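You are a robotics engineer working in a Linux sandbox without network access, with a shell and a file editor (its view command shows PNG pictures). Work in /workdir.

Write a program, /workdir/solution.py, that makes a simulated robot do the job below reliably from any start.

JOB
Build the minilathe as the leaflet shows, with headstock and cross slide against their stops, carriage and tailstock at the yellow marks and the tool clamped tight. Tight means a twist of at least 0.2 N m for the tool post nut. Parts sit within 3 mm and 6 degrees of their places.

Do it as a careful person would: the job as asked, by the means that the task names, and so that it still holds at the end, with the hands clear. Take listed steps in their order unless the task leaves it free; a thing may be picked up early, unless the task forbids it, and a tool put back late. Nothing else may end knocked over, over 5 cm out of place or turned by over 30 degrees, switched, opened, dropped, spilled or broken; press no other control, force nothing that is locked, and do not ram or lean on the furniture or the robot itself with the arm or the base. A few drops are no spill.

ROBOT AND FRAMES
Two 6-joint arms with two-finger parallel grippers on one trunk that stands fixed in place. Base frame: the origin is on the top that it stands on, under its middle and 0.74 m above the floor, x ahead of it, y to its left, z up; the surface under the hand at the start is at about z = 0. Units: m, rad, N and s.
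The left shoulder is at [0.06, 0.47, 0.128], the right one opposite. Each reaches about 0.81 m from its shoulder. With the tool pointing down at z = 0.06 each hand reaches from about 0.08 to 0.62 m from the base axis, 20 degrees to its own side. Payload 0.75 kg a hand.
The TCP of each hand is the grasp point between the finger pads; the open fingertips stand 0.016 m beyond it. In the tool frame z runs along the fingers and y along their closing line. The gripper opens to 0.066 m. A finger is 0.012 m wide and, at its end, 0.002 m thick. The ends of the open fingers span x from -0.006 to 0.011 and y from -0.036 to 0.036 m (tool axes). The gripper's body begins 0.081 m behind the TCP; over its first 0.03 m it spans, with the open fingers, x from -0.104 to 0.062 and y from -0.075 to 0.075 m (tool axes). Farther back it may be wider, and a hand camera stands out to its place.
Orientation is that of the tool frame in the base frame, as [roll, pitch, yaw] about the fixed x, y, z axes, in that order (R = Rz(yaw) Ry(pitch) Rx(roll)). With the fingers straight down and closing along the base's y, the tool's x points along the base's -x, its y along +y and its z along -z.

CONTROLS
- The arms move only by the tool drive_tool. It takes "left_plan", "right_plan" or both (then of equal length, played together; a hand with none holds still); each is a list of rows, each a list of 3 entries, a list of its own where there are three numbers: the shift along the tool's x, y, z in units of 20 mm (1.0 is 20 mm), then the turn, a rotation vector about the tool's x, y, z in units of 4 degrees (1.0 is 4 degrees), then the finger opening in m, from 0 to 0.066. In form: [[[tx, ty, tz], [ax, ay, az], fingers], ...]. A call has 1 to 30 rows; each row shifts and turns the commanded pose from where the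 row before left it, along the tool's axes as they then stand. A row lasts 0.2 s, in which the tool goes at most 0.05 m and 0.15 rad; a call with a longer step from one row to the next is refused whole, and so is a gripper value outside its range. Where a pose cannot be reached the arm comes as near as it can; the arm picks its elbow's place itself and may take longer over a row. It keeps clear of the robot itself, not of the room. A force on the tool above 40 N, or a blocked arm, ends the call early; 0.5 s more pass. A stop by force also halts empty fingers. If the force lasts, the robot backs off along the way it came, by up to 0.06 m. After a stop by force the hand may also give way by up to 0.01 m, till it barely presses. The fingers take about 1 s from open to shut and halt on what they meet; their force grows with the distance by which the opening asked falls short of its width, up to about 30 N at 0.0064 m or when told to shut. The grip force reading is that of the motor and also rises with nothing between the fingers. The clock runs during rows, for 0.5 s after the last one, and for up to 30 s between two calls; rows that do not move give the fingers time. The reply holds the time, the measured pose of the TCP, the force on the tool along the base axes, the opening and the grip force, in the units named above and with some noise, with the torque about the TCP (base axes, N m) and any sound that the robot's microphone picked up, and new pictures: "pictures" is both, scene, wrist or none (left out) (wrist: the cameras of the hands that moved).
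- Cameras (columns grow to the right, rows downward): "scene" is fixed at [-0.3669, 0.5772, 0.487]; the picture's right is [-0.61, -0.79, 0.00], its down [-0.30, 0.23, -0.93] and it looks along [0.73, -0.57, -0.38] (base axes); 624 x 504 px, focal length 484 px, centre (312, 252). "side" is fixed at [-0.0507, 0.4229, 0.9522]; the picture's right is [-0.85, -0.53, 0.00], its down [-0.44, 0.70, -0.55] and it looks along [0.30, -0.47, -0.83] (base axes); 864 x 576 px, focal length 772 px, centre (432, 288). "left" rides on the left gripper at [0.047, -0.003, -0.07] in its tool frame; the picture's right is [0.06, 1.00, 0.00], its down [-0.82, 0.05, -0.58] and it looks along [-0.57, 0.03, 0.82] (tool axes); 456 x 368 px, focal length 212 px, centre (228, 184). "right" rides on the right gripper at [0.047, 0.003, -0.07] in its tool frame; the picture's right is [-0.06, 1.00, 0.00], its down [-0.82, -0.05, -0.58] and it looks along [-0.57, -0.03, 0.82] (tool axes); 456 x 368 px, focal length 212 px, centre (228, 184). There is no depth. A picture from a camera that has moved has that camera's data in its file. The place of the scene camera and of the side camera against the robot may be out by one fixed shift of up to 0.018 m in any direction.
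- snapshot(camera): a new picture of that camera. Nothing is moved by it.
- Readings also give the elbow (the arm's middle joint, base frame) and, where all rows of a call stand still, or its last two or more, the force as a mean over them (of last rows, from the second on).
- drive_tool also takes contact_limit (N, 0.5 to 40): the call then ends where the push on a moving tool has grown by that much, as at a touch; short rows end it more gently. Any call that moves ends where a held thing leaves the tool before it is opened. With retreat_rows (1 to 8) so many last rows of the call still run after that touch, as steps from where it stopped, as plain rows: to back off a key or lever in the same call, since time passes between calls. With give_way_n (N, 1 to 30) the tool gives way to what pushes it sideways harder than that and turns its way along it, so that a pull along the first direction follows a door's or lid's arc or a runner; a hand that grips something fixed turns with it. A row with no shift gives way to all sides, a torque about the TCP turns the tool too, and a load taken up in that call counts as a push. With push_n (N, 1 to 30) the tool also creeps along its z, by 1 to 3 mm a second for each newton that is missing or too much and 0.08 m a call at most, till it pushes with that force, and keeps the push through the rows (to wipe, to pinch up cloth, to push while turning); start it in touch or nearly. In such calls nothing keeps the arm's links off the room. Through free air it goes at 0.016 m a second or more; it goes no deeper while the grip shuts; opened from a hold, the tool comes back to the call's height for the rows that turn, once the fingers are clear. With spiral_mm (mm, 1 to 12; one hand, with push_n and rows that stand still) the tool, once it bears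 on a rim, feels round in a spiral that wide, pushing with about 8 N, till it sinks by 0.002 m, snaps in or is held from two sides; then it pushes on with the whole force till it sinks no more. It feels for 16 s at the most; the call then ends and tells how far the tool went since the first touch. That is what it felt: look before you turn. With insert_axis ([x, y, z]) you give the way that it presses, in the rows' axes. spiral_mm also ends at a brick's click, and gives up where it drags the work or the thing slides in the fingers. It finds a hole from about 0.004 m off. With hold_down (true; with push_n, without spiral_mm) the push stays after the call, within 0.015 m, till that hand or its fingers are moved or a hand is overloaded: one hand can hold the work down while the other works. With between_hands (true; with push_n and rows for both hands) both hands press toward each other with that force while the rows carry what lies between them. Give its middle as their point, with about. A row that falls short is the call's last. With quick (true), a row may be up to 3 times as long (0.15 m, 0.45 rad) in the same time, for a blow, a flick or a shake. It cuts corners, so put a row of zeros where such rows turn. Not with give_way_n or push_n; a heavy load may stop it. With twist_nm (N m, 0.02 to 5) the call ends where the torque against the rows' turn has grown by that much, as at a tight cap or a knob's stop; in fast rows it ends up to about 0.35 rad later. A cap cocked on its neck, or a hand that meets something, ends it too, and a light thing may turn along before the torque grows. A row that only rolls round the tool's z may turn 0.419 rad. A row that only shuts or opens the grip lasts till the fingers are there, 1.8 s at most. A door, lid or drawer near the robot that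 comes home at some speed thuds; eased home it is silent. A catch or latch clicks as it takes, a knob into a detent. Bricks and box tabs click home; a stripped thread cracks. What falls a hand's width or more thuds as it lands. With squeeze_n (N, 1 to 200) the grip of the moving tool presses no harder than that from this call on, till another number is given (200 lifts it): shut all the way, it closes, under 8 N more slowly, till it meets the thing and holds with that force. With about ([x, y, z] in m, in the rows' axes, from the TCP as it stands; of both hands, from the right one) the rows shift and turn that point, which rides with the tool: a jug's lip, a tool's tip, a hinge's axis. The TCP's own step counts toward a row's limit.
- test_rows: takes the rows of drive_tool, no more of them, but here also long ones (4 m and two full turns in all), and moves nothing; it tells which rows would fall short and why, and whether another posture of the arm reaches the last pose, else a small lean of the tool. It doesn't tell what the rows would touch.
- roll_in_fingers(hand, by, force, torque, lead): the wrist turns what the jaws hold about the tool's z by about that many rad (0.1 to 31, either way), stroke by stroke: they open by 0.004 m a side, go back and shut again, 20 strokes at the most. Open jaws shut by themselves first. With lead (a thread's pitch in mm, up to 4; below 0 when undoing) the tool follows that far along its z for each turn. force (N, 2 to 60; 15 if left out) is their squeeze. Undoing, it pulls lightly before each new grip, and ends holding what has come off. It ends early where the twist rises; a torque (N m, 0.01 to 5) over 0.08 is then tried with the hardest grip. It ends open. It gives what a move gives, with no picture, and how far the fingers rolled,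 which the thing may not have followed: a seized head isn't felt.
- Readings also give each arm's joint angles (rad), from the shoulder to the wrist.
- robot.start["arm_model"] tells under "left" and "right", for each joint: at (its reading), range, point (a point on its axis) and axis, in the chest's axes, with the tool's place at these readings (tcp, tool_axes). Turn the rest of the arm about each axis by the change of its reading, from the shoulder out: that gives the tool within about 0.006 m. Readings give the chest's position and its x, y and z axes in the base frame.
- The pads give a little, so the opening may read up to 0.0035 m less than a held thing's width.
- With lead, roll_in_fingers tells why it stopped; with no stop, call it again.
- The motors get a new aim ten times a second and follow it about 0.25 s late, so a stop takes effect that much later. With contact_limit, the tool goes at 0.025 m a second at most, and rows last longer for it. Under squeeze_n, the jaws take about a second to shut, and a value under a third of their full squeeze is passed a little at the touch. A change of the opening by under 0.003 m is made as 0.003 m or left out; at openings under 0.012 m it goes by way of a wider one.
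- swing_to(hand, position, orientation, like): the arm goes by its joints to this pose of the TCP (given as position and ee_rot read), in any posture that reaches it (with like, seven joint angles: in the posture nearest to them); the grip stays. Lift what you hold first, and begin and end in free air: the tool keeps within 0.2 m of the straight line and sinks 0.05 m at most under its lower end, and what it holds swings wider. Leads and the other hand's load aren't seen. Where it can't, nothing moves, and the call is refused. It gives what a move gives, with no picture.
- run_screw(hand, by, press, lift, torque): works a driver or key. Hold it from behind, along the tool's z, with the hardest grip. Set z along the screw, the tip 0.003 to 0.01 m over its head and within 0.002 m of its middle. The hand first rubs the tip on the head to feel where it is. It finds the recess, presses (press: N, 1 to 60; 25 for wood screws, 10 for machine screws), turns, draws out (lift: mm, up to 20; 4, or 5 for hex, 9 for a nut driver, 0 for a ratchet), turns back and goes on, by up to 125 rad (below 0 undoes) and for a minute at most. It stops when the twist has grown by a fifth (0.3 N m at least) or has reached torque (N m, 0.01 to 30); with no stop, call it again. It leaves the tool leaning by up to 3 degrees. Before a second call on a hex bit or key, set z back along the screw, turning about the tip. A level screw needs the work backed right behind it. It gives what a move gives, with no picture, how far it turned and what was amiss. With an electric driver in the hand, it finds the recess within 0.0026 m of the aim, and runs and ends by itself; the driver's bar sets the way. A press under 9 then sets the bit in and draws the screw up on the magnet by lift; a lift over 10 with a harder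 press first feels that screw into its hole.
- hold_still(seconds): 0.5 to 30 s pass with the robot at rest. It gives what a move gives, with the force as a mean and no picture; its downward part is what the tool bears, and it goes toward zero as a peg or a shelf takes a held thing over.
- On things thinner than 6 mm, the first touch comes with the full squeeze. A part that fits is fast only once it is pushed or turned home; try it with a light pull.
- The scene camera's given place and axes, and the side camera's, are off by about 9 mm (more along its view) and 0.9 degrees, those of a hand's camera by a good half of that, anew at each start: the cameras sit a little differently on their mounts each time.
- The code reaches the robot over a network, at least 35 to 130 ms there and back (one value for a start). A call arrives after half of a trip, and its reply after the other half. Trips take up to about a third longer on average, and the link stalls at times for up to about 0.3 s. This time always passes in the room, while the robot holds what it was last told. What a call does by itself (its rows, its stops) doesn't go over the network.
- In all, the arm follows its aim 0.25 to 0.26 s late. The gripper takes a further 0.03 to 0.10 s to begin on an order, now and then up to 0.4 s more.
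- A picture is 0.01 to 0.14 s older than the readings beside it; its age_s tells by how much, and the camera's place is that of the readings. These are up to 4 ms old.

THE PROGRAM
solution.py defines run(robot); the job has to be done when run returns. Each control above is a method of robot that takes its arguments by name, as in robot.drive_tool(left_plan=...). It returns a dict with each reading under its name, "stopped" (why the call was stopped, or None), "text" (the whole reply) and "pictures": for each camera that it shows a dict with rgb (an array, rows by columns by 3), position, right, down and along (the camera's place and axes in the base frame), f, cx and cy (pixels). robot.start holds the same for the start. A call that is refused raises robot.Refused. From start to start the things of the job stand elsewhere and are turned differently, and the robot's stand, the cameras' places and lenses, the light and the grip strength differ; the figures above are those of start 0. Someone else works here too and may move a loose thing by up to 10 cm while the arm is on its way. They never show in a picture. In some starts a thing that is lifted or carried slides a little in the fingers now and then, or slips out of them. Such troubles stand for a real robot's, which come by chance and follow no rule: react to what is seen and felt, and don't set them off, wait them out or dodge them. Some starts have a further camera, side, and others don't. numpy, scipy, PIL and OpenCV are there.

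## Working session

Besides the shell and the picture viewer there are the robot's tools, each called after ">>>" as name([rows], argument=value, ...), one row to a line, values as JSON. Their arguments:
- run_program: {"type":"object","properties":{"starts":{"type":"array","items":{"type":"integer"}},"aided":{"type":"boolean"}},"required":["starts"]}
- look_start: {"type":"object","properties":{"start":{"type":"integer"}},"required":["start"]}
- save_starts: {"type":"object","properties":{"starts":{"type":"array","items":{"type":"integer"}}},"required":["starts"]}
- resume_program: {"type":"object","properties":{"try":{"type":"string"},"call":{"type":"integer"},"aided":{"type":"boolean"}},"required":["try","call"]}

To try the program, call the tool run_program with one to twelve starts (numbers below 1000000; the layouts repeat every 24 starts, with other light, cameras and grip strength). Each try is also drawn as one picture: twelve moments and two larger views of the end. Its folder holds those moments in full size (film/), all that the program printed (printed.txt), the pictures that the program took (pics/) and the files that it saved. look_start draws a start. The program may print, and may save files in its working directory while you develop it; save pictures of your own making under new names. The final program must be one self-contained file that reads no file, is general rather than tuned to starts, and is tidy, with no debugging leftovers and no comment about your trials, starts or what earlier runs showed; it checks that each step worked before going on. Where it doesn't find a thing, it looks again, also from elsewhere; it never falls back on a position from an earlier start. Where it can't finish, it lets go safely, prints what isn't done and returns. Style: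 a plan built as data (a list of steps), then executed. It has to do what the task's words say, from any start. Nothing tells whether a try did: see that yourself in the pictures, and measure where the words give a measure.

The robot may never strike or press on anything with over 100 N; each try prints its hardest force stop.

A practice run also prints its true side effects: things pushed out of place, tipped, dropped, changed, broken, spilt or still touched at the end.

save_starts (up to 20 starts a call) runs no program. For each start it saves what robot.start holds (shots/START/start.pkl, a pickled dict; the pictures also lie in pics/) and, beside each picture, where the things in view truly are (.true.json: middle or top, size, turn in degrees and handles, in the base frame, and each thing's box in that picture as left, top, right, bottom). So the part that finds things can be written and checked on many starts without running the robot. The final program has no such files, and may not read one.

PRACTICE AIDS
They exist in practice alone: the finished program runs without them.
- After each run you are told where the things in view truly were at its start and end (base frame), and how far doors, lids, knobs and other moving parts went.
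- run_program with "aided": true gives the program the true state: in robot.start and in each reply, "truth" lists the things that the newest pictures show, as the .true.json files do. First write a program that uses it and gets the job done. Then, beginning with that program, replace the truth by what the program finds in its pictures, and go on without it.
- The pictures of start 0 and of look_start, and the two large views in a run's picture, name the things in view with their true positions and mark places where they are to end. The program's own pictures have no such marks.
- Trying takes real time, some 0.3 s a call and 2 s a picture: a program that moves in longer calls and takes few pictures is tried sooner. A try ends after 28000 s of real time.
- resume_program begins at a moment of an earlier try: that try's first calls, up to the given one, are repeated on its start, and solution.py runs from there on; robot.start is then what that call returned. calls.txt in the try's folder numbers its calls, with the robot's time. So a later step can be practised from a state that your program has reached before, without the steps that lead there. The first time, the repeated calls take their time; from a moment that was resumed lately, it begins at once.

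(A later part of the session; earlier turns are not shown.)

```bash
cd /workdir && wc runs/021_start0/printed.txt && head -150 runs/021_start0/printed.txt | cut -c1-220
```

```text
 132 1620 8768 runs/021_start0/printed.txt
   795 c325 p0 STEP headstock
   803 c327 p1   inspected headstock 1.5 [0.25 0.   0.53] 0.5 1.9 [0.15 0.   0.15] 0.3 0.96/162
   803 c327 p1  plan headstock right cost 20.7 stop 0 w 45 tilt 15 15
   812 c329 p2   standoff right [-1.03  0.32 -0.72 -0.04  0.3  -0.16] 0.00/0
   819 c334 p6   gripped [ 0.33  0.5   0.46 -0.01  0.08 -0.13] 0.00/0 width 45.7 45.4
   819 c334 p6  plan headstock right cost 9.5 stop 0 w 46 tilt 15 15
   820 c335 p7     push 2.8 -> 0.0 [0.75 0.   0.6 ] 0.5 0 bias [0.3  0.   0.48] onto [0.01 0.07 0.  ] 0.00/0 0.00/0
   825 c339 p9   released 0.7 [0.11 0.   0.07] 0.3 0.00/0
   825 c339 p9 STEP tool
   825 c339 p9  plan tool right cost 7.3 drop 0 w 8 tilt 15 16
   837 c341 p10   lost tool 0.34/84
tool: the tool isn't where it was
   860 c346 p13   again tool 409 0.84 [-1.98  0.61  1.02 -0.56  0.84  2.45]
   860 c346 p13 STEP tool
   860 c346 p13  plan tool right cost 6.8 drop 0 w 8 tilt 14 15
   864 c347 p14   standoff right [-1.91  1.51  0.38  0.16  0.38 -0.1 ] 0.67/84
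tool: the fingers don't get round the tool
   875 c354 p21 STEP tool
   875 c354 p21  plan tool right cost 6.8 drop 0 w 8 tilt 15 15
   877 c355 p22   standoff right [-3.28  1.55 -1.71 -0.01  0.86  0.03] 0.66/86
tool: the fingers don't get round the tool
   887 c362 p29 STEP tool
   887 c362 p29  plan tool right cost 6.9 drop 0 w 8 tilt 16 15
   889 c363 p30   standoff right [-4.61  3.99 -2.17  0.22  0.86 -0.22] 0.65/86
   899 c370 p36   gripped [ 2.21  2.16 -0.75 -0.14  0.26 -0.01] 0.86/95 width 7.0 7.6
   902 c372 p38   lifted [-6.64  2.98 -3.77  0.16  0.04  0.06] 0.94/79 trim [ 0.23  0.03  0.23  0.21 -0.04  0.14]
   902 c372 p38  plan tool right cost 6.1 drop 0 w 7 tilt 14 14
   905 c373 p39   brought [-5.62  4.94 -2.17 -0.04  0.3   0.36] 0.97/70 slip [-0.05 -0.02 -0.07  0.35  0.03 -0.13]
   908 c374 p40     line 13.7 [-4.95  0.86 -0.02] 0.8 0.93/78 0.46/136
   911 c375 p40   followed post [  0.44 144.8 ] 0.89/145 [-0.21  0.95  0.08 -0.62 -0.18 -2.19] [-0.18  0.36  0.12 -0.63 -0.18 -2.18] [-0.13 -0.3   0.15 -0.56 -0.21 -2.1 ]
   911 c375 p41     line 4.2 [-2.55  0.1  -0.01] 2.6 0.74/78 0.89/145
   916 c376 p42     line 0.4 [-1.11  0.65 -0.02] 0.5 0.73/78 0.83/145
   918 c377 p43     line 1.2 [-2.14  0.72 -0.03] 0.2 0.75/78 0.84/146
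   921 c378 p44     line 2.4 [-0.4   0.74 -0.02] 0.3 0.74/78 0.85/142
   923 c379 p45     push 3.9 -> 5.4 [ 0.04  0.71 -0.02] 0.5 0 bias [0. 0. 0.] onto [-0.09  0.2  -0.1 ] 0.71/78 0.85/139
   926 c380 p46     push 2.1 -> 5.3 [ 0.22  0.56 -0.02] 0.5 1 bias [-0.13 -0.09  0.  ] onto [-0.13  0.16 -0.14] 0.72/78 0.85/141
   930 c381 p47     push 2.5 -> 1.8 [-0.38 -0.33  0.01] 0.3 0 bias [-0.23 -0.19  0.  ] onto [ 0.03 -0.05 -0.25] 0.76/78 0.85/172
   932 c382 p48     push 2.6 -> 0.8 [-0.2  -0.85  0.02] 0.3 0 bias [-0.22 -0.45  0.01] onto [ 0.09  0.1  -0.44] 0.71/78 0.71/188
   934 c383 p49     push 1.6 -> 0.7 [-0.08 -0.93  0.02] 0.4 1 bias [-0.16 -0.64  0.01] onto [ 0.17 -0.17 -0.42] 0.71/78 0.88/141
   943 c387 p51   released -0.0 [ 0.01 -0.46  0.  ] 0.4 0.89/82
   943 c387 p51 STEP headstock
   954 c389 p52   inspected headstock 1.8 [-0.25 -0.   -0.6 ] 0.5 1.7 [0.08 0.   0.03] 0.4 0.93/165
   954 c389 p52  plan headstock right cost 20.3 stop 0 w 45 tilt 15 15
   965 c391 p53   standoff right [ 0.15  1.17  1.3   0.47 -0.17  0.08] 0.00/0
   985 c396 p57   gripped [ 0.22 -0.23  0.08  0.14  0.16  0.12] 0.00/0 width 45.7 45.4
   985 c396 p57  plan headstock right cost 10.3 stop 0 w 46 tilt 15 15
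   986 c397 p58     push 2.8 -> 0.5 [-0.32 -0.   -0.79] 0.8 0 bias [-0.13 -0.   -0.07] onto [0. 0. 0.] 0.00/0 0.00/0
   992 c398 p59     push 1.3 -> 0.5 [-0.24 -0.   -0.64] 0.2 1 bias [-0.17 -0.   -0.3 ] onto [0. 0. 0.] 0.00/0 0.00/0
  1003 c402 p61   released 0.0 [0.4  0.   0.25] 1.1 0.00/0
  1003 c402 p61 STEP carriage
  1021 c405 p63   inspected carriage -1.6 [0.59 0.   0.04] 1.4 -1.3 [ 0.41  0.   -0.1 ] 1.2 0.86/75
  1021 c405 p63  plan carriage right cost 8.6 mark 0 w 44 tilt 30 30
  1038 c408 p64   standoff right [-0.78 -1.47 -0.73 -0.22 -0.18  0.13] 0.93/121
  1045 c413 p68   gripped [-0.31  0.37  0.8  -0.05 -0.18  0.16] 0.98/116 width 43.7 43.7
  1045 c413 p68  plan carriage right cost 4.0 mark 0 w 44 tilt 30 30
  1046 c414 p69     push -1.2 -> -0.6 [-0.07 -0.   -0.05] 0.2 0 bias [-0.03 -0.    0.22] onto [-0.01 -0.01 -0.  ] 0.97/117 0.77/252
  1052 c418 p71   released -0.7 [-0.   -0.   -0.17] 0.3 0.92/122
  1052 c418 p71 STEP ring
  1052 c418 p71  plan ring right cost 10.4 drop 0 w 32 tilt 15 15
  1058 c419 p72   standoff right [-0.99 -0.16  0.21  0.15  0.33 -0.06] 0.99/57
  1063 c424 p76   gripped [0.47 0.19 0.63 0.17 1.03 0.09] 0.97/86 width 31.0 31.8
  1066 c426 p78   lifted [-0.94  0.23 -2.16 -0.62  1.23  0.11] 0.87/66 trim [ 0.04  0.13 -0.12 -0.01  0.16 -0.03]
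  1066 c426 p78  plan ring right cost 2.8 drop 0 w 31 tilt 15 18
  1078 c428 p79   brought [ 0.65  1.14  2.61 -0.4  -0.34 -0.08] 0.93/75 slip [ 0.06  0.18 -0.22 -0.74  0.06  0.11]
  1079 c429 p80     line 17.5 [ 0.94  0.02 -0.  ] 0.5 0.96/66 0.92/24
  1080 c430 p81     line 6.4 [ 0.74  0.44 -0.  ] 0.1 0.96/67 0.92/27
  1082 c431 p82     line 2.5 [-0.43 -0.49  0.  ] 0.1 0.96/67 0.90/33
  1083 c432 p83     push 4.0 -> 16.5 [-0.25  0.15  0.  ] 0.1 0 bias [0. 0. 0.] onto [0.06 0.08 0.14] 0.96/66 0.94/30
  1084 c433 p84     push 1.5 -> 14.5 [-0.08  0.16 -0.  ] 0.1 0 bias [-0.03  0.06 -0.  ] onto [0.06 0.06 0.24] 0.97/67 0.94/31
  1085 c434 p85     push 7.3 -> 6.8 [-0.06 -0.43  0.  ] 0.1 0 bias [-0.04 -0.13  0.  ] onto [0.09 0.02 0.57] 0.93/60 0.88/48
  1086 c435 p86     push 7.6 -> 0.5 [ 0.25  0.05 -0.  ] 0.2 0 bias [ 0.08 -0.06  0.  ] onto [0.25 0.12 0.48] 0.97/58 0.89/54
  1088 c436 p87     push 1.3 -> 0.6 [ 0.28  0.09 -0.  ] 0.2 1 bias [ 0.16 -0.   -0.  ] onto [0.27 0.23 0.37] 0.97/59 0.90/55
  1093 c440 p89   released 0.2 [ 0.17  0.07 -0.  ] 0.2 0.97/53
  1093 c440 p89 STEP nut
  1093 c440 p89  plan nut right cost 7.0 screw 0 w 25 tilt 1 1
  1105 c442 p90   standoff right [-1.59  0.62  0.3  -0.73 -0.34 -0.13] 0.57/67
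  1106 c443 p91   lost nut 0.35/64
nut: the nut isn't where it was
  1126 c448 p95   again nut -6 0.35 [  4.65 -13.96   2.76 -75.76  34.52  47.78]
  1150 c453 p99 rough []
  1164 c456 p100   followed back tray [  0.36 100.4 ] 0.74/103 [-2.42  0.69 -0.   -0.    0.    0.22]
  1179 c459 p103   followed right tray [  0.52 205.  ] 0.68/206 [ 0.5   2.94 -0.   -0.   -0.   -0.15]
  1189 c461 p105   followed back tray [  0.47 130.  ] 0.67/130 [ 3.43  0.    0.    0.   -0.   -0.15]
  1326 c485 p127 rough []
  1326 c485 p127 STEP nut
  1341 c487 p128   followed right tray [  0.52 131.  ] 0.70/132 [ 0.32 -2.57  0.   -0.   -0.   -0.22]
  1356 c490 p131   followed back tray [  0.51 216.  ] 0.70/216 [-2.51  0.36 -0.    0.   -0.   -0.13]
  1499 c516 p155 rough []
nut: no nut is to be seen
  1499 c516 p155 STEP nut
  1540 c524 p161   followed back tray [  0.4 155.6] 0.73/156 [ 3.12  0.33  0.    0.   -0.   -0.01]
  1669 c548 p183 rough [[('nut', 79, 0.49)]]
  1669 c548 p183 close nut [354.14  35.21  19.98] 0 [('nut', 45, 0.0)]
nut: no nut is to be seen
  1669 c548 p183 STEP nut
  1848 c581 p211 rough []
nut: no nut is to be seen
  1848 c581 p211 STEP nut
  2026 c615 p239 rough [[('nut', 61, 0.26)]]
  2026 c615 p239 close nut [313.05  36.83  27.5 ] 0 [('nut', 34, 0.15)]
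nut: no nut is to be seen
  2026 c615 p239 STEP nut
  2058 c620 p243   followed back tray [  0.51 227.6 ] 0.69/227 [-2.39 -0.16 -0.    0.   -0.   -0.13]
  2068 c622 p245   followed back tray [  0.52 122.  ] 0.68/122 [ 3.9   0.29  0.    0.   -0.   -0.03]
  2096 c627 p250   followed right tray [  0.39 191.  ] 0.70/192 [-2.28  2.93 -0.    0.    0.    0.26]
  2210 c646 p267 rough []
nut: no nut is to be seen
  2210 c646 p267 STEP nut
  2226 c648 p268   followed right tray [  0.42 128.  ] 0.70/131 [ 1.38 -2.3   0.   -0.   -0.   -0.31]
  2278 c658 p278   followed right tray [  0.43 191.  ] 0.71/190 [-2.77  3.16 -0.    0.    0.    0.2 ]
  2392 c677 p295 rough [[('nut', 88, 0.33)]]
  2392 c677 p295 close nut [352.89  35.28  19.19] 0 [('nut', 49, 0.33)]
nut: no nut is to be seen
  2392 c677 p295 STEP nut
  2415 c680 p296   followed right tray [  0.42 128.  ] 0.73/128 [ 1.3  -2.25  0.   -0.   -0.   -0.27]
  2572 c709 p323 rough []
nut: no nut is to be seen
  2572 c709 p323 STEP nut
  2755 c743 p351 rough []
nut: no nut is to be seen
  2755 c743 p351 LEFT ['nut', 'tailstock', 'centre', 'stop', 'wheel', 'wheel']
headstock 0.4 [ 0.23  0.   -0.13] 0.3
gear 1.1 [ 0.05 -0.   -0.04] 0.5
chuck 0.5 [ 0.2  -0.   -0.34] 0.6
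motor 0.2 [ 0.33  0.29 -0.  ] 0.7
guard -0.1 [-0.05 -0.62 -0.  ] 0.7
carriage -0.8 [ 0.09  0.   -0.28] 0.2
slide 0.3 [ 0.   -0.28  0.38] 0.5
post 0.3 [ 0.17 -0.   -0.  ] 0.6
tool 0.0 [ 0.07 -0.07 -0.  ] 0.6
ring -0.1 [ 0.23  0.22 -0.  ] 0.5
  2755 c743 p351 cpu 341.860922801
```

View /workdir/runs/021_start0/film.png

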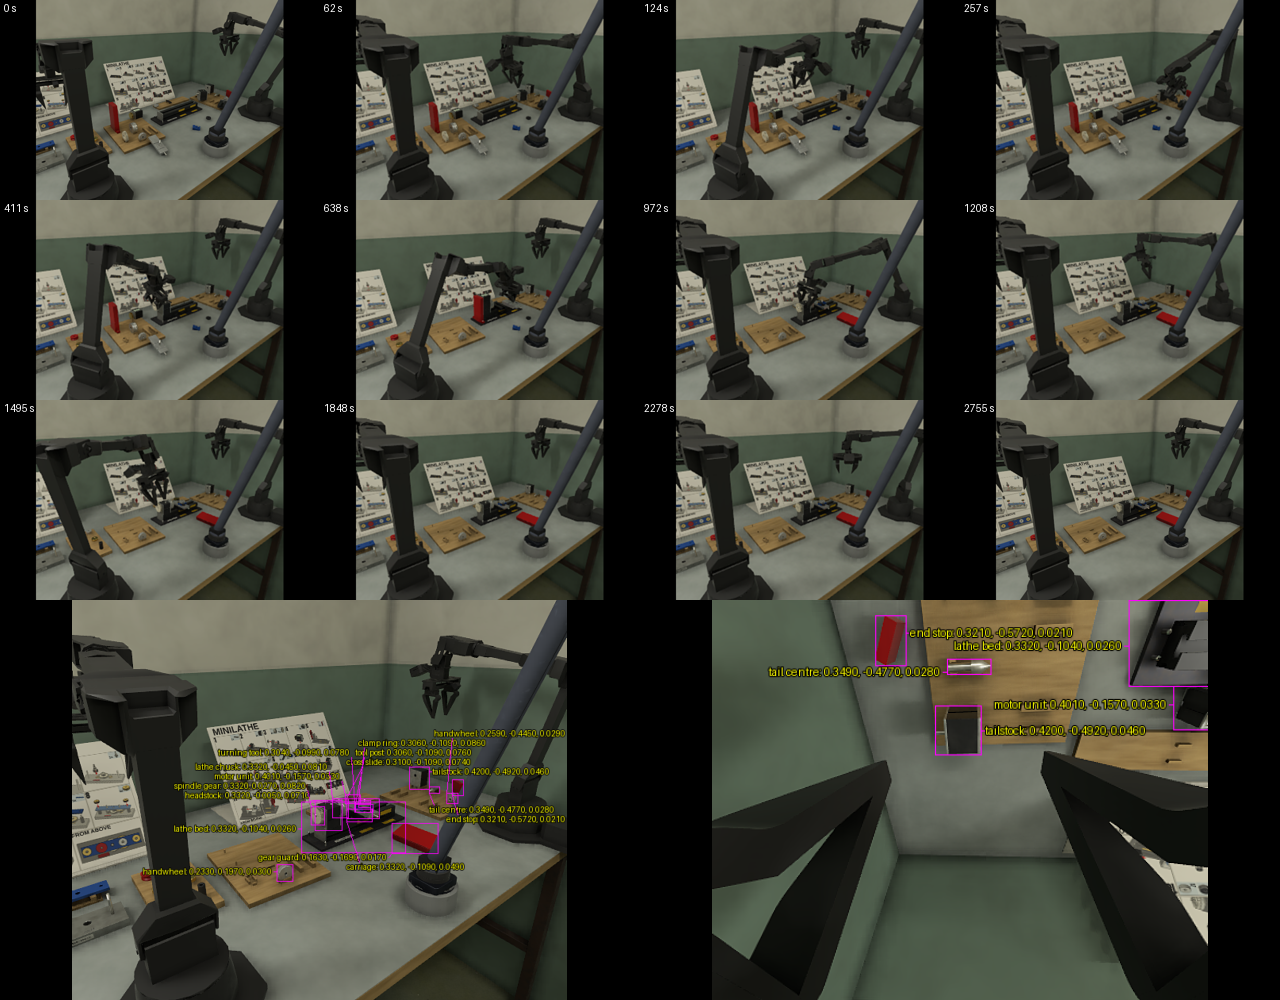

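```bash
cd /workdir && cat src/a_geo.py src/b_parts.py
```

```text
"""Builds the minilathe of the leaflet with two arms and their hand cameras.

Lengths are millimetres and poses are 4 x 4 matrices throughout; only the calls to the robot use metres.
"""
from copy import copy
from dataclasses import dataclass, field
from functools import cache, cached_property
from itertools import combinations, product

import cv2
import numpy as np
from scipy.optimize import linear_sum_assignment
from scipy.sparse.csgraph import shortest_path
from scipy.spatial import cKDTree
from scipy.spatial.transform import Rotation

X, Y, Z = np.eye(3)
DEG = np.pi / 180


# ---------------------------------------------------------------- poses

def norm(v):
    return np.sqrt((np.asarray(v) ** 2).sum(-1))


def unit(v):
    return v / np.maximum(norm(v), 1e-12)[..., None]


def transposed(M):
    return np.swapaxes(M, -1, -2)


CROSS = np.cross(np.eye(3), np.eye(3)[:, None])


def rot(vector):
    """Rotation matrices of rotation vectors."""
    angle = norm(vector)[..., None, None] + 1e-12
    K = np.tensordot(vector, CROSS, 1) / angle
    return np.eye(3) + np.sin(angle) * K + (1 - np.cos(angle)) * (K @ K)


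def rotvec(T):
    """Rotation vectors of rotations or poses."""
    R = T[..., :3, :3]
    skew = (R - transposed(R))[..., (2, 0, 1), (1, 2, 0)] / 2
    cosine = (np.einsum("...ii", R) - 1) / 2
    axis = unit(skew)
    if np.any(cosine < -0.999):
        square = R + transposed(R) - 2 * cosine[..., None, None] * np.eye(3)
        longest = np.take_along_axis(square, norm(square).argmax(-1)[..., None, None], -2)[..., 0, :]
        longest = unit(longest) * np.where((longest * skew).sum(-1) < 0, -1, 1)[..., None]
        axis = np.where(cosine[..., None] < -0.999, longest, axis)
    return axis * np.arctan2(norm(skew), cosine)[..., None]


def pose(at=(0, 0, 0), R=np.eye(3)):
    T = np.zeros(np.broadcast_shapes(np.shape(at)[:-1], R.shape[:-2]) + (4, 4))
    T[..., :3, 3], T[..., :3, :3], T[..., 3, 3] = at, R, 1
    return T


def shift(x=0.0, y=0.0, z=0.0):
    return pose((x, y, z))


def turn(axis, degrees):
    return pose(R=rot(np.multiply.outer(degrees, axis * DEG)))


def inv(T):
    R = transposed(T[..., :3, :3])
    return pose(-(R @ T[..., :3, 3:])[..., 0], R)


def apply(T, points):
    """One point or several under one pose or several."""
    at = T[..., None, :3, 3] if np.ndim(points) > 1 else T[..., :3, 3]
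    return np.asarray(points, float) @ transposed(T[..., :3, :3]) + at


def nudge(T, step):
    """T shifted and turned about its own origin by a 6-vector in base axes."""
    return pose(T[..., :3, 3] + step[..., :3], rot(step[..., 3:]) @ T[..., :3, :3])


def gap(A, B):
    """The nudge that takes A to B."""
    return np.concatenate([B[..., :3, 3] - A[..., :3, 3], rotvec(B[..., :3, :3] @ transposed(A[..., :3, :3]))], -1)


def moved(T, by):
    return pose(T[..., :3, 3] + by, T[..., :3, :3])


def six(length, degrees):
    """A 6-vector of lengths and angles."""
    return np.r_[np.broadcast_to(length, 3), np.broadcast_to(degrees, 3) * DEG]


# ---------------------------------------------------------------- solids

# For each material: its usual colour; the mean and spread of its brightness, redness and blueness against the
# table's; and how often it lies outside the large smooth areas of a picture.
MATERIALS = {
    "unknown": ((120, 120, 120), (0, 0, 0), (1, 2, 2), 0.5),
    "table": ((135, 135, 135), (-0.12, 0, 0), (0.33, 0.18, 0.18), 0.04),
    "wall": ((85, 115, 90), (-0.5, -1.1, -1.0), (0.45, 0.3, 0.3), 0.3),
    "paper": ((190, 185, 170), (0.15, 0.35, -0.6), (0.4, 0.22, 0.28), 0.8),
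    "finger": ((30, 30, 30), (-1.4, 0, 0), (0.5, 0.4, 0.4), 0.5),
    "wood": ((150, 112, 68), (-0.3, 1.5, -2.0), (0.4, 0.14, 0.17), 0.4),
    "metal": ((150, 150, 150), (-0.1, 0.25, -0.35), (0.45, 0.4, 0.5), 0.9),
    "black": ((42, 42, 46), (-1.1, 0.3, 0.25), (0.5, 0.35, 0.5), 0.85),
    "hole": ((15, 15, 15), (-1.8, 0.2, 0), (0.6, 0.6, 0.6), 0.9),
    "red": ((140, 22, 26), (-1.1, 3.3, -0.2), (0.5, 0.45, 0.7), 0.7),
    "blue": ((28, 68, 150), (-0.55, -2.1, 2.45), (0.45, 0.5, 0.35), 0.8),
    "yellow": ((200, 155, 35), (-0.35, 1.5, -2.9), (0.35, 0.2, 0.4), 0.9),
    "brass": ((160, 125, 45), (-0.6, 1.45, -2.6), (0.5, 0.4, 0.4), 0.9),
    "label": ((195, 205, 185), (0.2, -0.3, -0.55), (0.4, 0.35, 0.4), 0.9),
}
MATERIAL = {name: index for index, name in enumerate(MATERIALS)}


class Solid:
    """A convex body between two polygons with equally many corners."""

    def __init__(self, material, first, second, smooth=False, edges=True):
        first, second = np.array(first, float), np.array(second, float)
        n = len(first)
        k = np.arange(n)
        after = (k + 1) % n
        self.material, self.smooth, self.edges = MATERIAL[material], smooth, edges
        self.corners = np.r_[first, second]
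        self.centre = (self.corners.min(0) + self.corners.max(0)) / 2
        self.radius = norm(self.corners - self.centre).max()
        normals = np.r_[np.cross(second[after] - first, second - first[after]),
                        [np.cross(ring - ring[0], ring[after] - ring[0]).sum(0) for ring in (first, second)]]
        on_face = np.r_[(first + second + first[after] + second[after]) / 4, [first.mean(0), second.mean(0)]]
        outward = np.sign(((on_face - self.corners.mean(0)) * normals).sum(1))
        self.normals = unit(normals) * outward[:, None]
        self.offsets = (self.corners @ self.normals.T).max(0)
        self.ends = np.r_[np.c_[k, after], np.c_[k, after] + n, np.c_[k, k + n]]
        self.sides = np.r_[np.c_[k, 0 * k + n], np.c_[k, 0 * k + n + 1], np.c_[k, (k - 1) % n]]
        self.outline_only = np.r_[np.zeros(2 * n, bool), np.full(n, smooth)]


def lift(axis, along, section):
    """3-D points of a section, given in the two other coordinates, at a place along an axis."""
    return np.insert(np.array(section, float), "xyz".index(axis), along, axis=1)


def rectangle(u, v):
    return [(u[0], v[0]), (u[1], v[0]), (u[1], v[1]), (u[0], v[1])]


def span(half):
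    return (-half, half) if np.isscalar(half) else half


def taper(material, axis, along, first, second, **options):
    """A body along an axis from one rectangle to another; a lone number stands for a span about zero."""
    return Solid(material, *(lift(axis, a, rectangle(*map(span, r))) for a, r in zip(span(along), (first, second))),
                 **options)


def box(material, x, y, z, **options):
    return taper(material, "z", z, (x, y), (x, y), **options)


def rod(material, axis, along, radius, at=(0, 0), **options):
    """A cylinder, or with two radii a cone."""
    radii = np.broadcast_to(radius, 2)
    n = 12 if radii.max() < 4.5 else 20 if radii.max() < 10 else 32
    angles = (np.arange(n) + 0.5) * 2 * np.pi / n
    circle = np.c_[np.cos(angles), np.sin(angles)] * (2 / 3 / np.cos(np.pi / n) + 1 / 3)
    return Solid(material, *(lift(axis, a, circle * r + at) for a, r in zip(span(along), radii)), smooth=True, **options)


class Shape:
    """A rigid thing made of convex solids, of which the first is its body."""

    def __init__(self, *solids):
        self.solids = solids
        self.corners = np.concatenate([s.corners for s in solids])
        self.low, self.high = self.corners.min(0), self.corners.max(0)
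        self.centre = (self.low + self.high) / 2
        self.radius = norm(self.corners - self.centre).max()
        self.body, self.round = solids[0].centre, all(s.smooth for s in solids)
        self.normals = np.concatenate([s.normals for s in solids])
        self.offsets = np.concatenate([s.offsets for s in solids])
        self.first_face = np.cumsum([0] + [len(s.normals) for s in solids])[:-1]
        first_corner = np.cumsum([0] + [len(s.corners) for s in solids])
        drawn = [i for i, s in enumerate(solids) if s.edges] or [0]
        ends = np.concatenate([solids[i].ends + first_corner[i] for i in drawn])
        along = self.corners[ends[:, 1]] - self.corners[ends[:, 0]]
        counts = np.ceil(norm(along) / 1.2).astype(int)
        edge = np.repeat(np.arange(len(ends)), counts)
        # Marks are points closely spaced along the edges, each with the piece of edge that it stands for.
        self.mark_ends = ends[edge]
        self.mark_share = np.concatenate([(np.arange(n) + 0.5) / n for n in counts])[:, None]
        self.marks = self.corners[ends[edge, 0]] + along[edge] * self.mark_share
        self.pieces = along[edge] / counts[edge, None]
        self.sides = np.concatenate([solids[i].sides + self.first_face[i] for i in drawn])[edge]
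        self.outline_only = np.concatenate([solids[i].outline_only for i in drawn])[edge]

    def distance(self, points):
        """Lower bound of the distance of points from the surface; negative inside."""
        heights = points @ self.normals.T - self.offsets
        return np.maximum.reduceat(heights, self.first_face, axis=1).min(1)

    def cast(self, eye, rays):
        """For unit rays from one point: range, normal and material of the first hit."""
        reach = np.full(len(rays), np.inf)
        normal = np.zeros((len(rays), 3))
        material = np.zeros(len(rays), int)
        for solid in self.solids:
            to_centre = solid.centre - eye
            near = np.flatnonzero(to_centre @ to_centre - (rays @ to_centre) ** 2 < solid.radius ** 2)
            if not near.size:
                continue
            slope = rays[near] @ solid.normals.T
            t = (solid.offsets - solid.normals @ eye) / np.where(slope == 0, 1e-12, slope)
            entering = np.where(slope < 0, t, -np.inf)
            face = entering.argmax(1)
            enter = entering[np.arange(len(near)), face]
            hit = (enter > 0) & (enter < np.where(slope >= 0, t, np.inf).min(1)) & (enter < reach[near])
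            near = near[hit]
            reach[near], normal[near], material[near] = enter[hit], solid.normals[face[hit]], solid.material
        return reach, normal, material
from src.a_geo import *  # dev


# ---------------------------------------------------------------- the kit, the room and the hand
# Each part has its origin on its underside, or on the face that leads onto its shaft.
# On the bed, x runs from the headstock to the open end and the yellow marks lie at negative y.

SIDES = (-1, 1)
SPINDLE_HEIGHT = 37.7


def pin(x, y, z, radius, height):
    return [rod("metal", "z", (z, z + height), radius, (x, y)),
            rod("metal", "z", (z + height, z + height + 2.5), (radius, 0.8), (x, y), edges=False)]


def bore(axis, face, radius, at=(0, 0)):
    return rod("hole", axis, (face - 0.05, face + 0.05), radius, at)


def tee_foot(axis, first, last):
    wide, narrow = (11, (-11.4, -5.3)), (8.3, (-11.4, -5.3))
    return [taper("metal", axis, (first + 3.5, last - 3.5), wide, wide),
            taper("metal", axis, (first, first + 3.5), narrow, wide), taper("metal", axis, (last - 3.5, last), wide, narrow),
            taper("metal", axis, (first + 2, last - 2), (5, (-5.3, 0)), (5, (-5.3, 0)), edges=False)]


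def tee_slot(axis, along, half, bottom, top):
    sections = [(half, (bottom, top - 12.5))]
    sections += [((side * inner, side * half), z) for side in SIDES
                 for inner, z in ((12, (top - 12.5, top - 4.3)), (5.6, (top - 4.3, top)))]
    return [taper("black", axis, along, section, section) for section in sections]


def housing(length, width, height, groove):
    return [box("black", length, width, (0, height)), box("hole", length - 0.1, width + 0.05, groove),
            *(box("metal", (side * length, side * (length + 2.6)), width, (0, height)) for side in SIDES)]


def disc_with_hub(radius, thickness, hub, hole):
    return Shape(rod("metal", "z", (hub, hub + thickness), radius), rod("metal", "z", (0, hub), 7.85),
                 bore("z", 0, hole), bore("z", hub + thickness, hole))


def tray(x, y, *blocks):
    """A board with blocks on it, each given by its middle, its half sizes and its top."""
    return Shape(box("wood", x, y, (0, 11.8)),
                 *(box("wood", (a - u, a + u), (b - v, b + v), (11.8, top), edges=False) for a, b, u, v, top in blocks))


SHAPES = {
    "bed": Shape(
        box("black", 155.7, 44.8, (2.3, 10)), *tee_slot("x", (-124.2, 135.9), 22.8, 10, 44),
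        box("metal", (-127.7, -124.2), 22.8, (10, 51.8)), box("label", (-104, -39.9), (-39.4, -30.3), (10, 10.1)),
        *(solid for side in SIDES for x, y in ((-136.8, 35.2), (144.3, 13.1)) for solid in pin(x, side * y, 10, 2.4, 7.5)),
        *(box("yellow", (x - 22, x + 22), y, z) for x in (6.1, 96.1)
          for y, z in (((-42, -29.8), (10, 10.1)), ((-22.9, -22.8), (29.7, 41))))),
    "headstock": Shape(
        *housing(22.2, 22.7, 55.5, (24.7, 30.5)), *tee_foot("x", -22.6, 22.6),
        rod("metal", "x", (24.8, 39.8), 5.9, (0, SPINDLE_HEIGHT)), rod("metal", "x", (-40.1, -24.8), 3.85, (0, SPINDLE_HEIGHT)),
        *pin(0, -12.1, 55.5, 2.6, 7.4), *pin(0, 12.1, 55.5, 2.6, 7.4)),
    "tailstock": Shape(
        *housing(19.2, 22.7, 55.5, (24.7, 30.5)), *tee_foot("x", -19.4, 19.4),
        rod("metal", "x", (21.8, 36.4), 2.85, (0, SPINDLE_HEIGHT)), bore("x", -21.8, 5.15, (0, SPINDLE_HEIGHT))),
    "motor": Shape(
        *housing(22.2, 21.8, 39.5, (16.6, 22.3)), rod("brass", "x", (-40.6, -30.5), 15.3, (0, 18.9)),
        box("label", 17.1, 10.1, (39.5, 39.6)), *(bore("z", 0, 3, (0, side * 12.1)) for side in SIDES)),
    "carriage": Shape(*tee_slot("y", (-39.7, 36.2), 21.85, 0, 15.7), box("metal", 21.85, (36.2, 39.7), (0, 21.7)),
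                      *tee_foot("x", -21, 21)),
    "slide": Shape(
        box("metal", 17.7, 49.7, (0, 9.7)), *tee_foot("y", -22, 49.5), rod("metal", "y", (-64.7, -49.7), 2.85, (0, 4.7)),
        *pin(0, -12, 9.7, 2.85, 27.3), *(box("metal", 17.7, (y - 1.2, y + 1.2), (9.7, 12.5)) for y in (-29, 5))),
    "guard": Shape(
        box("red", (-9.4, -7.4), 27.2, (0, 130.6)), box("red", (-9.4, 11), 27.2, (128.6, 130.6)),
        *(solid for side in SIDES for solid in (
            box("red", (-9.4, 11), (side * 25.2, side * 27.2), (0, 130.6)),
            box("red", 7.85, (side * 27.2, side * 42.5), (0, 7.7)), bore("z", 7.7, 3, (0, side * 35.1))))),
    "gear": disc_with_hub(22.7, 9.9, 4, 4),
    "wheel": disc_with_hub(17.6, 9.5, 5.8, 3.25),
    "chuck": Shape(rod("metal", "z", (0, 11.2), 23.8), rod("metal", "z", (11.2, 21.3), 23.85), bore("z", 0, 6.35),
                   rod("metal", "z", (21.3, 29), (19, 12), edges=False)),
    "centre": Shape(rod("metal", "z", (0, 28.9), 4.9), rod("metal", "z", (28.9, 41), 7.9), rod("metal", "z", (41, 53), (7.9, 0.4))),
    "post": Shape(*(box("blue", x, 14.9, (0, top)) for x, top in (
        ((-17.9, -14.6), 8.6), ((-14.6, -5.2), 3.7), ((-5.2, 7.3), 8.6), ((7.3, 17.9), 11.7))),
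                  bore("z", 0, 3.2), bore("z", 8.6, 3.2)),
    "tool": Shape(box("black", 3.8, (-26.9, 18.8), (0, 7.6)), taper("brass", "y", (18.8, 26.8), (3.8, (0, 7.6)), (1.6, (4, 7.6)))),
    "ring": Shape(rod("metal", "z", (0, 7.6), 15.9), bore("z", 0, 3.25), bore("z", 7.6, 3.25)),
    "nut": Shape(rod("black", "z", (4.6, 12.6), 12.7), rod("black", "z", (0, 4.6), 6.8), bore("z", 0, 2.9), bore("z", 12.6, 2.9)),
    "stop": Shape(box("red", 6.8, 22.8, (0, 41.6)), *(bore("z", 0, 3, (0, side * 13.1)) for side in SIDES)),
    "left tray": tray(120, 100, (-49, -45, 35, 4.5, 24), (-49, -79.5, 35, 4.5, 24)),
    "right tray": tray(120, 100, *((x, y, 4.5, 21, 24) for x, y in ((-56, 51), (-23, 51), (63, 50), (96, 50), (63, -54), (96, -54))),
                       (-83, -71, 2, 2, 22), (-57, -71, 2, 2, 22), (10, -66, 9, 4, 26), (10, -37, 4, 4, 19)),
    "back tray": tray(32, 125, *((x, 28, 2.7, 9.5, 18.5) for x in (-13, 13))),
    "leaflet": Shape(taper("paper", "z", (0, 287), ((0, 2), 211), ((128, 130), 211)),
                     taper("paper", "z", (0, 280), ((6, 195), 209), ((131, 195), 209), edges=False)),
}
# How each part can be gripped, best first: the closing line, the width, the middle of the gripped faces, and how far
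# the fingertips may reach past that.
PINCHES = {
    "headstock": [(Y, 45.4, (0, 0, 32), (9,)), (X, 49.6, (0, 0, 16), (9,)), (Y, 45.4, (13, 0, 44), (6,))],
    "tailstock": [(Y, 45.4, (0, 0, 32), (9,)), (X, 43.6, (0, 0, 18), (9,))],
    "motor": [(Y, 43.6, (-2, 0, 22), (9,)), (Z, 39.5, (-2, 0, 19.8), (9,))],
    "carriage": [(X, 43.7, (0, 0, 8), (5.5, 2)), (Z, 27.1, (0, 0, 2.2), (9,))],
    "slide": [(X, 35.4, (0, 8, 4.8), (3, 0.5)), (X, 35.4, (0, 24, 4.8), (3, 0.5)), (Y, 5.7, (0, -12, 26), (7,))],
    "guard": [(Y, 54.4, (0.8, 0, 105), (7, 3)), (Y, 54.4, (0.8, 0, 75), (7, 3))],
    "gear": [(Y, 42, (0, 0, 9.7), (8, 3))],
    "wheel": [(Y, 35, (0, 0, 10.5), (8, 3))],
    "chuck": [(Y, 47, (0, 0, 12), (8, 3))],
    "centre": [(Y, 15.8, (0, 0, 35.5), (6, 3))],
    "post": [(Y, 29.8, (2, 0, 5), (3, 0.5)), (X, 35.8, (0, 0, 4.5), (2.7, 0.5))],
    "tool": [(X, 7.6, (0, -21.5, 3.8), (3, 1.5)), (Z, 7.6, (0, -10, 3.8), (2,))],
    "ring": [(Y, 31.8, (0, 0, 3.8), (7, 2.2))],
    "nut": [(Y, 25.4, (0, 0, 8.6), (6.5, 2.2))],
    "stop": [(Y, 45.6, (0, 0, 25), (8, 2)), (X, 13.6, (0, 0, 28), (6,)), (Z, 41.6, (0, 0, 20.8), (4.5, 1))],
}
# The axes that may point up when a part is set down on the table, best first.
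RESTS = {
    "headstock": [Z, Y, -Y], "tailstock": [Z, X, Y, -Y], "motor": [Z, -X, Y, -Y], "carriage": [Z, -Y], "slide": [Z],
    "guard": [Z, X], "gear": [X, -Z], "wheel": [X, -Z], "chuck": [X, Z], "centre": [X], "post": [Z, -X, Y, -Y],
    "tool": [Z, X, -X], "ring": [Z], "nut": [Z, X], "stop": [Z, X, -X, Y, -Y],
}
# The weights of the heavier parts, N.
WEIGHTS = {"headstock": 2.5, "motor": 2.3, "tailstock": 2.2, "chuck": 1.2, "slide": 0.8, "carriage": 0.5, "guard": 0.5}
# Where the trays' cradles hold their parts.
CRADLES = {
    "left tray": [("guard", shift(62.9, 61.3, 11.8) @ turn(Z, -90)), ("gear", shift(-50, 52, 32.7) @ turn(X, -90)),
                  ("chuck", shift(-8, 12.7, 34.9) @ turn(X, 90)), ("wheel", shift(-77.5, 0, 28.9) @ turn(Y, -90))],
    "right tray": [("centre", shift(10, -71.6, 27.4) @ turn(X, -90)), ("wheel", shift(-80, -4.2, 28.9) @ turn(X, 90))],
    "back tray": [("tool", shift(0.2, 28.1, 18.7) @ turn(Z, -90))],
}
# What has to be kept clear of: the walls and the other kit from the room's corner, the robot's own feet and post.
ROOM = Shape(box("wall", (-1100, 60), (-60, 0), (0, 900)), box("wall", (0, 60), (0, 1700), (0, 900)),
             box("unknown", (-510, -270), (968, 1400), (0, 65)),
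             taper("unknown", "z", (0, 300), ((-200, 0), (1020, 1500)), ((-70, 0), (1020, 1500))))
ARM_FOOT = Shape(rod("unknown", "z", (0, 22), 108), rod("unknown", "z", (22, 150), 62), box("unknown", (-200, -40), 60, (0, 70)))
TRUNK = Shape(rod("unknown", "z", (0, 125), 54), taper("unknown", "z", (125, 900), (30, 30), ((-290, -230), 30)))


def fingers(opening):
    """In the tool's frame: the blades of both fingers, their knuckles and their roots."""
    def across(side, inner, outer):
        return side * (opening / 2 + inner), side * (opening / 2 + outer)

    return [*(taper("finger", "z", (-53, 16), ((-23.6, 22.8), across(side, 5.45, 30.3)), ((-1.4, 8.3), across(side, 0, 2.15)))
              for side in SIDES),
            *(box("finger", (-23.6, 23.5), across(side, 12, 31), (-53, -41), edges=False) for side in SIDES),
            *(box("finger", (-23.6, 22.8), across(side, 5.45, 30.3), (-79, -53), edges=False) for side in SIDES)]


HAND = [box("finger", (-28, 22), 75, (-111, -79)), box("finger", (-104, -58), 23, (-140, -88)),
        box("finger", (-62, -20), 18, (-135, -105)), box("finger", (20, 62), 11, (-92, -68)), box("finger", 28, 28, (-200, -106))]
```

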